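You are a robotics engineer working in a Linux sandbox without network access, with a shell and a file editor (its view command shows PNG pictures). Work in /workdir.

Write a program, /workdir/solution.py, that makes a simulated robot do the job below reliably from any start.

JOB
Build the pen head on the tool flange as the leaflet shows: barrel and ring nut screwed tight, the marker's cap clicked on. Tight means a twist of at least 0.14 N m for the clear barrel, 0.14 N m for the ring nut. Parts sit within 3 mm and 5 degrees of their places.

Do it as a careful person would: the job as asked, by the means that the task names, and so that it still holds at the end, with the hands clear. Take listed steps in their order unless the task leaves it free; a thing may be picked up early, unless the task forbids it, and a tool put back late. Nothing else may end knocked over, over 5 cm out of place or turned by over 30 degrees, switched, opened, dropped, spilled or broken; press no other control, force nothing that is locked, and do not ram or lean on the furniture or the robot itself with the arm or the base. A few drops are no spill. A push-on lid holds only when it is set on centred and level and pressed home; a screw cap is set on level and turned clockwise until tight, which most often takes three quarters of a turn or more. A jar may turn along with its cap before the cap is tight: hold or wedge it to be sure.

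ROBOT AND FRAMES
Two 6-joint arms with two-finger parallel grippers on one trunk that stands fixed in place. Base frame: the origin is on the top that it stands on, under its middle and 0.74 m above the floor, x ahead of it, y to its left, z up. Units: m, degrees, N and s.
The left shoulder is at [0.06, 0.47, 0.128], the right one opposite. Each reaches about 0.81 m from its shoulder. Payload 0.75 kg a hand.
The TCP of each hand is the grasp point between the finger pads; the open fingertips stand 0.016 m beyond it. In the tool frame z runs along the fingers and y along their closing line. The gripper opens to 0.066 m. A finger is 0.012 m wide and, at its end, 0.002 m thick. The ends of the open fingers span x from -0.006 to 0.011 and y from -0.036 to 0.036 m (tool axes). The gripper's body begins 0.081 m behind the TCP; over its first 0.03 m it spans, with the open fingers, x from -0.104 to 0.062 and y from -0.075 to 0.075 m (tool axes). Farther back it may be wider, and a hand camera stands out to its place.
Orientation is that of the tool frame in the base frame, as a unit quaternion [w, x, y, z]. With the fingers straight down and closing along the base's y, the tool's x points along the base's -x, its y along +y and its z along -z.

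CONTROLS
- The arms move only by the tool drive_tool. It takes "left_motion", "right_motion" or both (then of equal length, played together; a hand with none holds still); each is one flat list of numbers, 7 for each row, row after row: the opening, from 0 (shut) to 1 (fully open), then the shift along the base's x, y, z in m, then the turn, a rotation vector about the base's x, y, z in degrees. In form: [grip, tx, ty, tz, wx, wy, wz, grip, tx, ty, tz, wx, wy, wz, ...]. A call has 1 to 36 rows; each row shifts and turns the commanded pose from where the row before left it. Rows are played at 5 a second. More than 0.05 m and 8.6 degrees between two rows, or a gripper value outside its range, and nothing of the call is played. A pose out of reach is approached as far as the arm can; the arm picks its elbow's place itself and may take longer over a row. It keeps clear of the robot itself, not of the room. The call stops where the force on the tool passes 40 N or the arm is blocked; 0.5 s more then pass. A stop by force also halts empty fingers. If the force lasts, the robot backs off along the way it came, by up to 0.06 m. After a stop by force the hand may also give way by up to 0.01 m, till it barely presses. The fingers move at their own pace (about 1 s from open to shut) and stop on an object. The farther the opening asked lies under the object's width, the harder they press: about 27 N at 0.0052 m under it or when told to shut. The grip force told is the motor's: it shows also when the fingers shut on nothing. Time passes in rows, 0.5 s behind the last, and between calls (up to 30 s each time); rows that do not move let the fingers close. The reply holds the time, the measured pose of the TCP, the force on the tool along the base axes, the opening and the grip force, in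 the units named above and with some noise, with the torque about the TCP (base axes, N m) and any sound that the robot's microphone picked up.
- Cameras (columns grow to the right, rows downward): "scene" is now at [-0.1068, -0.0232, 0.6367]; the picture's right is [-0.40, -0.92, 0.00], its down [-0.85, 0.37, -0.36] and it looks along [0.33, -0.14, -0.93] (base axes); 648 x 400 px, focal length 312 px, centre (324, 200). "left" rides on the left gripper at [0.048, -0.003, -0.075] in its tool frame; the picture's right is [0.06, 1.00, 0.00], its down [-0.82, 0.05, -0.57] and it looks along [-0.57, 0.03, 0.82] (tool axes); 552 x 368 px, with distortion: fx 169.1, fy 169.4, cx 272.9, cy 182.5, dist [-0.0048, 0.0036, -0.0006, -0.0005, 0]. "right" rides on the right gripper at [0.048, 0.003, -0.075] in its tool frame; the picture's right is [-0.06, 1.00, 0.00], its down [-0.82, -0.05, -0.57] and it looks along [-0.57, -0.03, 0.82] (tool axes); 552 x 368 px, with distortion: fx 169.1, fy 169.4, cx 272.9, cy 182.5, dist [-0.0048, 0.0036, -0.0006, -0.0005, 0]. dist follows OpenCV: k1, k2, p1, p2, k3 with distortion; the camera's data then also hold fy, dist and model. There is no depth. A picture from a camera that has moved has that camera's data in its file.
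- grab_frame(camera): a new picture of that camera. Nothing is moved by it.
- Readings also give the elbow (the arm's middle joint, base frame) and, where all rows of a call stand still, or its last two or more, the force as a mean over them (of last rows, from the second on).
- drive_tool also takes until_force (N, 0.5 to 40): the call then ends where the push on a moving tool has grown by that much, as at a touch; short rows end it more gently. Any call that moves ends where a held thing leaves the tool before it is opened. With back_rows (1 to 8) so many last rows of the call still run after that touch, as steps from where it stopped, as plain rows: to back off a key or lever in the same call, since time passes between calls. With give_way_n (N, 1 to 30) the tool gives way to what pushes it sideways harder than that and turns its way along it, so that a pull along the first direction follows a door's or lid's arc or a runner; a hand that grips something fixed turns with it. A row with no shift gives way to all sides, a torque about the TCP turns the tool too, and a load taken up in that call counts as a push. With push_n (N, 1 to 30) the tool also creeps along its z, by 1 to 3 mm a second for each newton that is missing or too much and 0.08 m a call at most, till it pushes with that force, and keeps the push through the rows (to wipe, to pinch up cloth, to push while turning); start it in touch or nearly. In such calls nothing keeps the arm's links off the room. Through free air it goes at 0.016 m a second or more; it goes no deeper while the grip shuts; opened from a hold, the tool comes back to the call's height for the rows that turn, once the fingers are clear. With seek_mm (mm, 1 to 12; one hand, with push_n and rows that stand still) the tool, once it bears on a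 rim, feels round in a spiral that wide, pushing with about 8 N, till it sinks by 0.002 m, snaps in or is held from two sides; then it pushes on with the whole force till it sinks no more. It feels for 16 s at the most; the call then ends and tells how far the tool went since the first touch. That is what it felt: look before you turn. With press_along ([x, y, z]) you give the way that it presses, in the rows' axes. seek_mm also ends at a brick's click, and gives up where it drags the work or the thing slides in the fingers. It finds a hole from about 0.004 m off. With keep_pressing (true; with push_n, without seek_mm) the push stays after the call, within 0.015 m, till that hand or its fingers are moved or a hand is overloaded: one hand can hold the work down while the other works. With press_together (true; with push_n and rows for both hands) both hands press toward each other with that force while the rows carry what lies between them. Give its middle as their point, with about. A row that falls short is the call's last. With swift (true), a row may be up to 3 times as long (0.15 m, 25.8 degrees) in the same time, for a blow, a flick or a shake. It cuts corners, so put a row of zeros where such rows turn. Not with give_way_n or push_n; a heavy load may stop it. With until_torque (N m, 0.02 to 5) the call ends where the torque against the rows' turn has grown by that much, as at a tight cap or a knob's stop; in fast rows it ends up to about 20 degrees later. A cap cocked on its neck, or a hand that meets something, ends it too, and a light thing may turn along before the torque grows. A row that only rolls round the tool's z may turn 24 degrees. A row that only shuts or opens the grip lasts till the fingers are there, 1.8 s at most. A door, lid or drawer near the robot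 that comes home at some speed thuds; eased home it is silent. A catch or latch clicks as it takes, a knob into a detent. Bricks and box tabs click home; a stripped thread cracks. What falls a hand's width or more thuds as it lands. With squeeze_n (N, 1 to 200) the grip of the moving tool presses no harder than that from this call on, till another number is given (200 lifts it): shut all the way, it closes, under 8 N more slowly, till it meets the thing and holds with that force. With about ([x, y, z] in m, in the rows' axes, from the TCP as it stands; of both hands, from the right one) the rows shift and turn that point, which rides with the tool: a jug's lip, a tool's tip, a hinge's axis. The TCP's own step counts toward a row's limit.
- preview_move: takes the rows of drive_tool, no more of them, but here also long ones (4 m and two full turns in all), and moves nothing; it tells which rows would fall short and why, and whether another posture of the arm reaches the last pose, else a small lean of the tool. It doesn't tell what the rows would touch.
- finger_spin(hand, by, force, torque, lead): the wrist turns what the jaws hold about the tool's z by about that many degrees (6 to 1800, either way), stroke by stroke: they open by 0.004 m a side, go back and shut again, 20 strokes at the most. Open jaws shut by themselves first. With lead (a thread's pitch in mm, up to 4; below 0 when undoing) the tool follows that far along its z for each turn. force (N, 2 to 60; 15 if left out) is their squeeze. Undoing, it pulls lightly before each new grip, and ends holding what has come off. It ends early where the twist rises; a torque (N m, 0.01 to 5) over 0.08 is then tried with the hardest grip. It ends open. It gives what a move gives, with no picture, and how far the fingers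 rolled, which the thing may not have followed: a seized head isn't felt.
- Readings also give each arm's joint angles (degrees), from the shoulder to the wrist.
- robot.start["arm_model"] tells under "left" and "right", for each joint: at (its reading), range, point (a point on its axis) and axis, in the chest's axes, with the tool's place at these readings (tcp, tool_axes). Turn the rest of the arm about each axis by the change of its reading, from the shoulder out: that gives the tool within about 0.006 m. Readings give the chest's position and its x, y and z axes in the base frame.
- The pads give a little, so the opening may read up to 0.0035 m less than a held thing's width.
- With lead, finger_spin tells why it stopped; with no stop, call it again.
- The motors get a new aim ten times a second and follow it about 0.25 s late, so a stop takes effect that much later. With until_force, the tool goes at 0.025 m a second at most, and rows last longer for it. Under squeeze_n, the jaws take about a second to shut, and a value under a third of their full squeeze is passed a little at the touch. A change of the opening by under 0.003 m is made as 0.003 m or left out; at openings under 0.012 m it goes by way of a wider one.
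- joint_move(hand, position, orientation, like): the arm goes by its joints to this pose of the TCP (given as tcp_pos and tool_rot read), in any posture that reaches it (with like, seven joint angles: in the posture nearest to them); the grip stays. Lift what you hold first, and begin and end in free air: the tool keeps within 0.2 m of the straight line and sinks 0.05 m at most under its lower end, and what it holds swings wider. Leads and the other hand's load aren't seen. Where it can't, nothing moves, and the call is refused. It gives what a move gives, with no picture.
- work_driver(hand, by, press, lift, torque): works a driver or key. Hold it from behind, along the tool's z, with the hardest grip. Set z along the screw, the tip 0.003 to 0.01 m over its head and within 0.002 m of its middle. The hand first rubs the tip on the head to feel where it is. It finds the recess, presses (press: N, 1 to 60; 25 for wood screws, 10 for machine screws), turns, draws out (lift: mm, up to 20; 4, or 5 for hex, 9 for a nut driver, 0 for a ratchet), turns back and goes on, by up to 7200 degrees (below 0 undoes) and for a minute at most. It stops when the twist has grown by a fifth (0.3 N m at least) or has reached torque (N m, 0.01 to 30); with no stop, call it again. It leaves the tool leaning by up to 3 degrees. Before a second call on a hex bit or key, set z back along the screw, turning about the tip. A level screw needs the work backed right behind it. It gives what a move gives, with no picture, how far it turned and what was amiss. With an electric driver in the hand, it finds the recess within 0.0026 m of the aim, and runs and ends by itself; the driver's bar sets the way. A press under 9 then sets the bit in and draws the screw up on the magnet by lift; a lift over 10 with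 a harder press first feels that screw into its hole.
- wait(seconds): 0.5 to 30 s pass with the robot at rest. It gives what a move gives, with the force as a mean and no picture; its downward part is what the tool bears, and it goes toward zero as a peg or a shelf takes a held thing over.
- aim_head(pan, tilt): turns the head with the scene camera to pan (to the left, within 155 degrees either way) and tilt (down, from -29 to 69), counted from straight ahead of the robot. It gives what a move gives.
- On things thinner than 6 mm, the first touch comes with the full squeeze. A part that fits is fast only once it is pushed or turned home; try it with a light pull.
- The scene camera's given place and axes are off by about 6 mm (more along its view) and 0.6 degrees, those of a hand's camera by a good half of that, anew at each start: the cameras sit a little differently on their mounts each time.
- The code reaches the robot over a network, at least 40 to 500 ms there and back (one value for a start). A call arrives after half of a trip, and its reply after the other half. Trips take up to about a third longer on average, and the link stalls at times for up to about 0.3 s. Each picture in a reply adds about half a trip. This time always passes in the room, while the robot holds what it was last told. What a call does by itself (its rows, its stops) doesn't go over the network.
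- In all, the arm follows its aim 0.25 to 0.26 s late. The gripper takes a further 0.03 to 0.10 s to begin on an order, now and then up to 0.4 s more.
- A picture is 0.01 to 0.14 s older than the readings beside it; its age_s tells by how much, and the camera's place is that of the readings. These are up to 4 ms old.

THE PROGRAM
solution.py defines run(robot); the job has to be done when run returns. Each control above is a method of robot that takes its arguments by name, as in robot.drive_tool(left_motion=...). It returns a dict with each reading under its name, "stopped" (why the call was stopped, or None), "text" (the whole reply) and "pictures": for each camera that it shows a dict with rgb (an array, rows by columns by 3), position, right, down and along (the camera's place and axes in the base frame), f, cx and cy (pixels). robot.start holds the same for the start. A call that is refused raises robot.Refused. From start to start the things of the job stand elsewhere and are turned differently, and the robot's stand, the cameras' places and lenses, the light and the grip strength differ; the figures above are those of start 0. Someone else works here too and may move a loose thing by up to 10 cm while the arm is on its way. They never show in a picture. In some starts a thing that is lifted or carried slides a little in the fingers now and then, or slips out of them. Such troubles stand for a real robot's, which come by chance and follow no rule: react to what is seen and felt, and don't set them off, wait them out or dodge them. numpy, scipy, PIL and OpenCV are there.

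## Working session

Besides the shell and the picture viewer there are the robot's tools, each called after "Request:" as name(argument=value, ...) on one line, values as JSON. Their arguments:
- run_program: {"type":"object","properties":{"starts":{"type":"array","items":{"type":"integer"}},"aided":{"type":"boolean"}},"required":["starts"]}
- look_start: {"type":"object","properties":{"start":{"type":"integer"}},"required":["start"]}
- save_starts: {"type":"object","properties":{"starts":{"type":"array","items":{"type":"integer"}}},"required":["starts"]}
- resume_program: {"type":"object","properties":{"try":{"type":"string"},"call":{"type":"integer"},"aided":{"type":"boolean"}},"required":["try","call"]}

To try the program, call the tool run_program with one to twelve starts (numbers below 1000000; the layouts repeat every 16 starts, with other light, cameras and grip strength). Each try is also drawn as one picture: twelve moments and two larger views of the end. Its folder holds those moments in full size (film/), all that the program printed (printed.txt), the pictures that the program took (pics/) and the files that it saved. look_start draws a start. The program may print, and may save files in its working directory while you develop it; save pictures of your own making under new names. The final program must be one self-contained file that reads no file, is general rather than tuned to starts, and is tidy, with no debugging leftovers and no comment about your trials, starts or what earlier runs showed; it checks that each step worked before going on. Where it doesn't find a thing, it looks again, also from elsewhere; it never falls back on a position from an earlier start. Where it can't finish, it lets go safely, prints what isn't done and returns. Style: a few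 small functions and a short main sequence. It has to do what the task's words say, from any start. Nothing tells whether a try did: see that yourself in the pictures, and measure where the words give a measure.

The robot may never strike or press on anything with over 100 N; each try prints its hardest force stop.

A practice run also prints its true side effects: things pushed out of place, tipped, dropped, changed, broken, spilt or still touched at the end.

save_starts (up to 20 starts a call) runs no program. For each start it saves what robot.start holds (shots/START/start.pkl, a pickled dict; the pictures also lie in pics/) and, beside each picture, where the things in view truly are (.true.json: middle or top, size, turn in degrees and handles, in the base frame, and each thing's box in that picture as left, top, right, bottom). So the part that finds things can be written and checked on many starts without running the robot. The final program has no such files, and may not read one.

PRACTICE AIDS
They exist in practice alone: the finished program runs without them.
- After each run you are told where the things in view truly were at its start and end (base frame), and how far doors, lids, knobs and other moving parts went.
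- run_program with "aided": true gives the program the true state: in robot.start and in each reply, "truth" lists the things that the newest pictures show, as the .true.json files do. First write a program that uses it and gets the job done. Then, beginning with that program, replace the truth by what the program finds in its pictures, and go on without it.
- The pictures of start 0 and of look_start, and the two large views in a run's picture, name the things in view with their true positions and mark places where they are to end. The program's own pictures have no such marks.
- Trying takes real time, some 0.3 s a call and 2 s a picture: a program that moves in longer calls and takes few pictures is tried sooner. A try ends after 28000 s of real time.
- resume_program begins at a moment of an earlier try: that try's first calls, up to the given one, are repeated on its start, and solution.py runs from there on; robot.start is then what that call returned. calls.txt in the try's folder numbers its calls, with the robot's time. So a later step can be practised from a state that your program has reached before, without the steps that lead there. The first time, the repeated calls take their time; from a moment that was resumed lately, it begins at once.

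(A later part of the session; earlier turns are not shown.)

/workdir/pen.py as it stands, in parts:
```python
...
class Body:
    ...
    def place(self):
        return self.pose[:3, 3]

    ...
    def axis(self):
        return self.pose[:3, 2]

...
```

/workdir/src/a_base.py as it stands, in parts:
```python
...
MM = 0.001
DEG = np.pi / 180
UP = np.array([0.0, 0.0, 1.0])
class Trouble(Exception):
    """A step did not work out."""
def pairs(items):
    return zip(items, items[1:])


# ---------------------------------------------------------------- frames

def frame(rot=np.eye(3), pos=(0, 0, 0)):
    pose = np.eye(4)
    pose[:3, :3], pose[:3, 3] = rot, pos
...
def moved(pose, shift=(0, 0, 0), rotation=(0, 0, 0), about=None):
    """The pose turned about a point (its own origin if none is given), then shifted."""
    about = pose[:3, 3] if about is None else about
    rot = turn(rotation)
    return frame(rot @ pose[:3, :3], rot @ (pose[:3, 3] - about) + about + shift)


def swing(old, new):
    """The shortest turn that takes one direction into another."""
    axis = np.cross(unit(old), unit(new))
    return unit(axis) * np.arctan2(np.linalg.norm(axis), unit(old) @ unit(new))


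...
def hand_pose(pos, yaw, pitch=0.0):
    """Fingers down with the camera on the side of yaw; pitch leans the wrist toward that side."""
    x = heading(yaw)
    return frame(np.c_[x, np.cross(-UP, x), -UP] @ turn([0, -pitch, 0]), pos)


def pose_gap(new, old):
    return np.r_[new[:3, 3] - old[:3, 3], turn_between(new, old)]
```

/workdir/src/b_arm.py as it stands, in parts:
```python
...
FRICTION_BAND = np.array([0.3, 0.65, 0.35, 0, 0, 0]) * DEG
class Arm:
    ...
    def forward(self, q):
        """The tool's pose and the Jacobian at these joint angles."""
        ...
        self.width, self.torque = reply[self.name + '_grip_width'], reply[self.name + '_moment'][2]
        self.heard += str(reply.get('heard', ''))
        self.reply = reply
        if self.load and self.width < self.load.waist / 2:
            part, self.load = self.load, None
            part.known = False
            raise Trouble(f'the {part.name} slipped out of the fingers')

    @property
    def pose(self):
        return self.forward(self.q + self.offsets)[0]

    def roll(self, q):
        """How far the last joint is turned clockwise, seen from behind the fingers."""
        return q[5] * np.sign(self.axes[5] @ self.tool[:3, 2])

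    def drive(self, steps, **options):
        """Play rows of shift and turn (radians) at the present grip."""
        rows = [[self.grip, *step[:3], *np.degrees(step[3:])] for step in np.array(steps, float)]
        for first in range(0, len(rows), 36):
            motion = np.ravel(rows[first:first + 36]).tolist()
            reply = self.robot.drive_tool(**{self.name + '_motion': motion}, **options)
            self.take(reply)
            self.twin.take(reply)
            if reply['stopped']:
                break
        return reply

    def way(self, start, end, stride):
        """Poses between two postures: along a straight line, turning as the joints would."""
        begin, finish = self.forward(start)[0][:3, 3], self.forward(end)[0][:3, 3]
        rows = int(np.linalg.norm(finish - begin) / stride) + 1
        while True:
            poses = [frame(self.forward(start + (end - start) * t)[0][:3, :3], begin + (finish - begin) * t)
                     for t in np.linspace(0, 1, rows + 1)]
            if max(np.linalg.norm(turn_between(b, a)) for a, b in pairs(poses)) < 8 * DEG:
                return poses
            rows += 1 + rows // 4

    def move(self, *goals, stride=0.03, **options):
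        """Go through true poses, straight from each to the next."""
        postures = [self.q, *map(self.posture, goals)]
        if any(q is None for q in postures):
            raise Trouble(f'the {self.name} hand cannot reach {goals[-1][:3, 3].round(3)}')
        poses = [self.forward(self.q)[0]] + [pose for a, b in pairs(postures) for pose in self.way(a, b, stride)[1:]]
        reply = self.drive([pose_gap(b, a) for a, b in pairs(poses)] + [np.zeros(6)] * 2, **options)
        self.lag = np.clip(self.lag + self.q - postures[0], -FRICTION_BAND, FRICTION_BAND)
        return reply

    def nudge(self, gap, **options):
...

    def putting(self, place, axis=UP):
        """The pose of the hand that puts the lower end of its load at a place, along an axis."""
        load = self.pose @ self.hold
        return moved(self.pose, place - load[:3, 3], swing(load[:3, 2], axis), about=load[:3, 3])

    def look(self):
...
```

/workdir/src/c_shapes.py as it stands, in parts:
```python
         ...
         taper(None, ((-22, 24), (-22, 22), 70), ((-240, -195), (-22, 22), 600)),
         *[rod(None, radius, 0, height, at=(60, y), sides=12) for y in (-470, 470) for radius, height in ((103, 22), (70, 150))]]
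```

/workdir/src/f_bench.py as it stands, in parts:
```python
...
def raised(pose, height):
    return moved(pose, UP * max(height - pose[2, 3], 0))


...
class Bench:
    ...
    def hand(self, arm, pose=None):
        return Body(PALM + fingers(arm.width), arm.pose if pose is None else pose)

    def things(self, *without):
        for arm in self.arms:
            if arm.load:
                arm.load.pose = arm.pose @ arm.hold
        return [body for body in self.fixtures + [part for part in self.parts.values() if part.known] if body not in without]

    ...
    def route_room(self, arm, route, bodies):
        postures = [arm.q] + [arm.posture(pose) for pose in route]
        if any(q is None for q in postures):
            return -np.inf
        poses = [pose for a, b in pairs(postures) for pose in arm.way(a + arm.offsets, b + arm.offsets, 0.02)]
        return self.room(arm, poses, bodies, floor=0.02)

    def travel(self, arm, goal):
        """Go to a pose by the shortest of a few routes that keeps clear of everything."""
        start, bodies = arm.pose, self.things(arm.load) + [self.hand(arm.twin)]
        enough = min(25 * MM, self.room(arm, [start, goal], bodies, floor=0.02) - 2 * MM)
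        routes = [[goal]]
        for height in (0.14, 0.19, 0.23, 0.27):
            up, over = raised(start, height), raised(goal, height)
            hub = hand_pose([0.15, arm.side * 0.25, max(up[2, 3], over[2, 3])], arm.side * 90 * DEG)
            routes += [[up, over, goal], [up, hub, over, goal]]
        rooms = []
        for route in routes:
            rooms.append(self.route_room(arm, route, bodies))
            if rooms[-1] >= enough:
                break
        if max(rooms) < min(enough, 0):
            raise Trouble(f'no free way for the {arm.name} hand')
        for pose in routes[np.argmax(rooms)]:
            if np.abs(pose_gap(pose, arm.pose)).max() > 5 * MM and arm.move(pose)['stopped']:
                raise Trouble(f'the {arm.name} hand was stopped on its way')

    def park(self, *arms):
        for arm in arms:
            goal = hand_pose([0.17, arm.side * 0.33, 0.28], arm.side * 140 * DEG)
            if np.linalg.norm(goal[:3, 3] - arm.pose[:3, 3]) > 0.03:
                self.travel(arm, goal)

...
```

```bash
cd /workdir; cut -c1-220 runs/025_start9/out.txt | sed 's/^\[[0-9]*\]//'
```

```text
 offsets [-0.37  0.33  0.05  0.53 -1.96 -2.  ] [ 4.04  6.48 -1.35]
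 0.8 227  -20:r5:20(27) -30:r6:26(6) -40:r6:19(-5) -50:r6:14(-12) -60:r6:9(-17) -70:ok(-24)
 0.8 247  -20:r6:6(27) -30:ok(2) -40:ok(-24) -50:ok(-24) -60:ok(-26) -70:ok(-26)
 0.8 267  -20:r6:8(27) -30:ok(2) -40:ok(-15) -50:ok(-16) -60:ok(-17) -70:ok(-26)
 0.8 287  -20:r5:22(25) -30:r6:18(18) -40:r6:9(12) -50:r6:5(2) -60:ok(-12) -70:ok(-24)
 0.0 227  -20:r6:9(27) -30:ok(6) -40:ok(-5) -50:ok(-12) -60:ok(-17) -70:ok(-24)
 0.0 247  -20:ok(27) -30:ok(2) -40:ok(-24) -50:ok(-24) -60:ok(-26) -70:ok(-26)
 0.0 267  -20:ok(27) -30:ok(2) -40:ok(-15) -50:ok(-16) -60:ok(-17) -70:ok(-26)
 0.0 287  -20:ok(25) -30:ok(18) -40:ok(12) -50:ok(2) -60:ok(-12) -70:ok(-24)
 0.8 bearing 20  0.12:r6:5 0.13:ok 0.14:ok 0.15:ok 0.16:ok
 0.8 bearing 45  0.12:r6:5 0.13:ok 0.14:ok 0.15:ok 0.16:ok
 0.8 bearing 67  0.12:ok 0.13:ok 0.14:ok 0.15:ok 0.16:ok
 0.8 bearing 90  0.12:ok 0.13:ok 0.14:ok 0.15:ok 0.16:ok
 0.8 bearing 112  0.12:ok 0.13:ok 0.14:ok 0.15:ok 0.16:ok
 0.8 bearing 135  0.12:r6:26 0.13:r6:16 0.14:ok 0.15:ok 0.16:ok
 0.0 bearing 20  0.12:r6:8 0.13:ok 0.14:ok 0.15:ok 0.16:ok
 0.0 bearing 45  0.12:r6:16 0.13:ok 0.14:ok 0.15:ok 0.16:ok
 0.0 bearing 67  0.12:ok 0.13:ok 0.14:ok 0.15:ok 0.16:ok
 0.0 bearing 90  0.12:ok 0.13:ok 0.14:ok 0.15:ok 0.16:ok
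 0.0 bearing 112  0.12:r6:5 0.13:ok 0.14:ok 0.15:ok 0.16:ok
 0.0 bearing 135  0.12:r6:3 0.13:ok 0.14:ok 0.15:ok 0.16:ok
 END real 13s cpu 1s
```

```bash
cd /workdir; cp -r src old/src_ctx3
python - <<'E'
import re
def sub(f,a,b):
    s=open(f).read(); assert s.count(a)==1,(f,a,s.count(a)); open(f,'w').write(s.replace(a,b))
f='src/b_arm.py'
sub(f,'''    def drive(self, steps, **options):
        """Play rows of shift and turn (radians) at the present grip."""
        rows = [[self.grip, *step[:3], *np.degrees(step[3:])] for step in np.array(steps, float)]
        for first in range(0, len(rows), 36):
            motion = np.ravel(rows[first:first + 36]).tolist()
            reply = self.robot.drive_tool(**{self.name + '_motion': motion}, **options)
''','''    def motion(self, steps):
        """Steps of shift and turn (radians) at the present grip, as the robot takes them."""
        rows = [[self.grip, *step[:3], *np.degrees(step[3:])] for step in np.array(steps, float)]
        return {self.name + '_motion': np.ravel(rows).tolist()}

    def drive(self, steps, **options):
        for first in range(0, len(steps), 36):
            reply = self.robot.drive_tool(**self.motion(steps[first:first + 36]), **options)
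''')
sub(f,'''    def way(self, start, end, stride):''','''    def way(self, start, end, stride, swing=8 * DEG):''')
sub(f,'''for a, b in pairs(poses)) < 8 * DEG:''','''for a, b in pairs(poses)) < swing:''')
sub(f,'''    def move(self, *goals, stride=0.03, **options):
        """Go through true poses, straight from each to the next."""
        postures = [self.q, *map(self.posture, goals)]
        if any(q is None for q in postures):
            raise Trouble(f'the {self.name} hand cannot reach {goals[-1][:3, 3].round(3)}')
        poses = [self.forward(self.q)[0]] + [pose for a, b in pairs(postures) for pose in self.way(a, b, stride)[1:]]
        reply = self.drive([pose_gap(b, a) for a, b in pairs(poses)] + [np.zeros(6)] * 2, **options)
        self.lag = np.clip(self.lag + self.q - postures[0], -FRICTION_BAND, FRICTION_BAND)
        return reply
''','''    def steps(self, goals, *limits):
        """The steps that lead through true poses, straight from each to the next."""
        postures = [self.q, *map(self.posture, goals)]
        if any(q is None for q in postures):
            raise Trouble(f'the {self.name} hand cannot reach {goals[-1][:3, 3].round(3)}')
        return [pose_gap(b, a) for start, end in pairs(postures) for a, b in pairs(self.way(start, end, *limits))]

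    def may(self, *goals):
        """Whether the robot, which keeps clear of itself, lets the hand go through these poses."""
        return 'short' not in self.robot.preview_move(**self.motion(self.steps(goals, 0.2, 30 * DEG)[:36]))['text']

    def move(self, *goals, stride=0.03, **options):
        before = self.q
        reply = self.drive(self.steps(goals, stride) + [np.zeros(6)] * 2, **options)
        self.lag = np.clip(self.lag + self.q - before, -FRICTION_BAND, FRICTION_BAND)
        return reply
''')
sub(f,"def way(self, start, end, stride, swing=8 * DEG):","def way(self, start, end, stride, sweep=8 * DEG):")
sub(f,"< swing:","< sweep:")
sub(f,'''    def putting(self, place, axis=UP):
        """The pose of the hand that puts the lower end of its load at a place, along an axis."""
        load = self.pose @ self.hold
        return moved(self.pose, place - load[:3, 3], swing(load[:3, 2], axis), about=load[:3, 3])
''','''    @property
    def foot(self):
        """Where the lower end of the load is."""
        return (self.pose @ self.hold)[:3, 3]

    def putting(self, place):
        """The pose of the hand that holds its load upright with the lower end at a place."""
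        return moved(self.pose, place - self.foot, swing((self.pose @ self.hold)[:3, 2], UP), about=self.foot)
''')
sub('src/c_shapes.py','((103, 22), (70, 150))','((92, 22), (66, 150))')
f='src/f_bench.py'
s=open(f).read()
a=s.index('    def travel(self'); b=s.index('    def park(self')
s=s[:a]+'''    def route(self, arm, goal, *then):
        """The shortest of a few routes to a pose that keeps clear of everything and lets the hand go on from there."""
        start, bodies = arm.pose, self.things(arm.load) + [self.hand(arm.twin)]
        enough = min(25 * MM, self.room(arm, [start, goal], bodies, floor=0.02) - 2 * MM)
        routes, narrow = [[goal]], []
        for height in (0.14, 0.19, 0.23, 0.27):
            up, over = raised(start, height), raised(goal, height)
            hub = hand_pose([0.15, arm.side * 0.25, max(up[2, 3], over[2, 3])], arm.side * 90 * DEG)
            routes += [[up, over, goal], [up, hub, over, goal], [up, hub, raised(goal, goal[2, 3] + 0.03), goal]]
        for route in routes:
            room = self.route_room(arm, route, bodies)
            if room >= enough and arm.may(*route, *then):
                return route
            if min(enough, 0) <= room < enough:
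                narrow.append((room, route))
        return next((route for _, route in ranked(narrow) if arm.may(*route, *then)), None)

    def follow(self, arm, route):
        for pose in route:
            if np.abs(pose_gap(pose, arm.pose)).max() > 5 * MM:
                if arm.move(pose)['stopped'] or np.linalg.norm(pose[:3, 3] - arm.pose[:3, 3]) > 0.03:
                    raise Trouble(f'the {arm.name} hand was stopped on its way')

    def travel(self, arm, goal):
        route = self.route(arm, goal)
        if route is None:
            raise Trouble(f'no free way for the {arm.name} hand')
        self.follow(arm, route)

'''+s[b:]
open(f,'w').write(s)
sub('src/a_base.py','''    return zip(items, items[1:])
''','''    return zip(items, items[1:])


def ranked(options):
    """Tuples by their first entry, highest first."""
    return sorted(options, key=lambda option: -option[0])
''')
E
grep -n "short" /workdir/runs/025_start9/out.txt | head -2; python - <<'E'
import pickle
L=pickle.load(open('/workdir/runs/025_start9/log.pkl','rb'))
print({c[2]['text'][:150] for c in L['calls'] if c[0]=='preview_move' and 'fall short:' not in c[2]['text']})
E
```

```text
{'every row is in reach'}
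```

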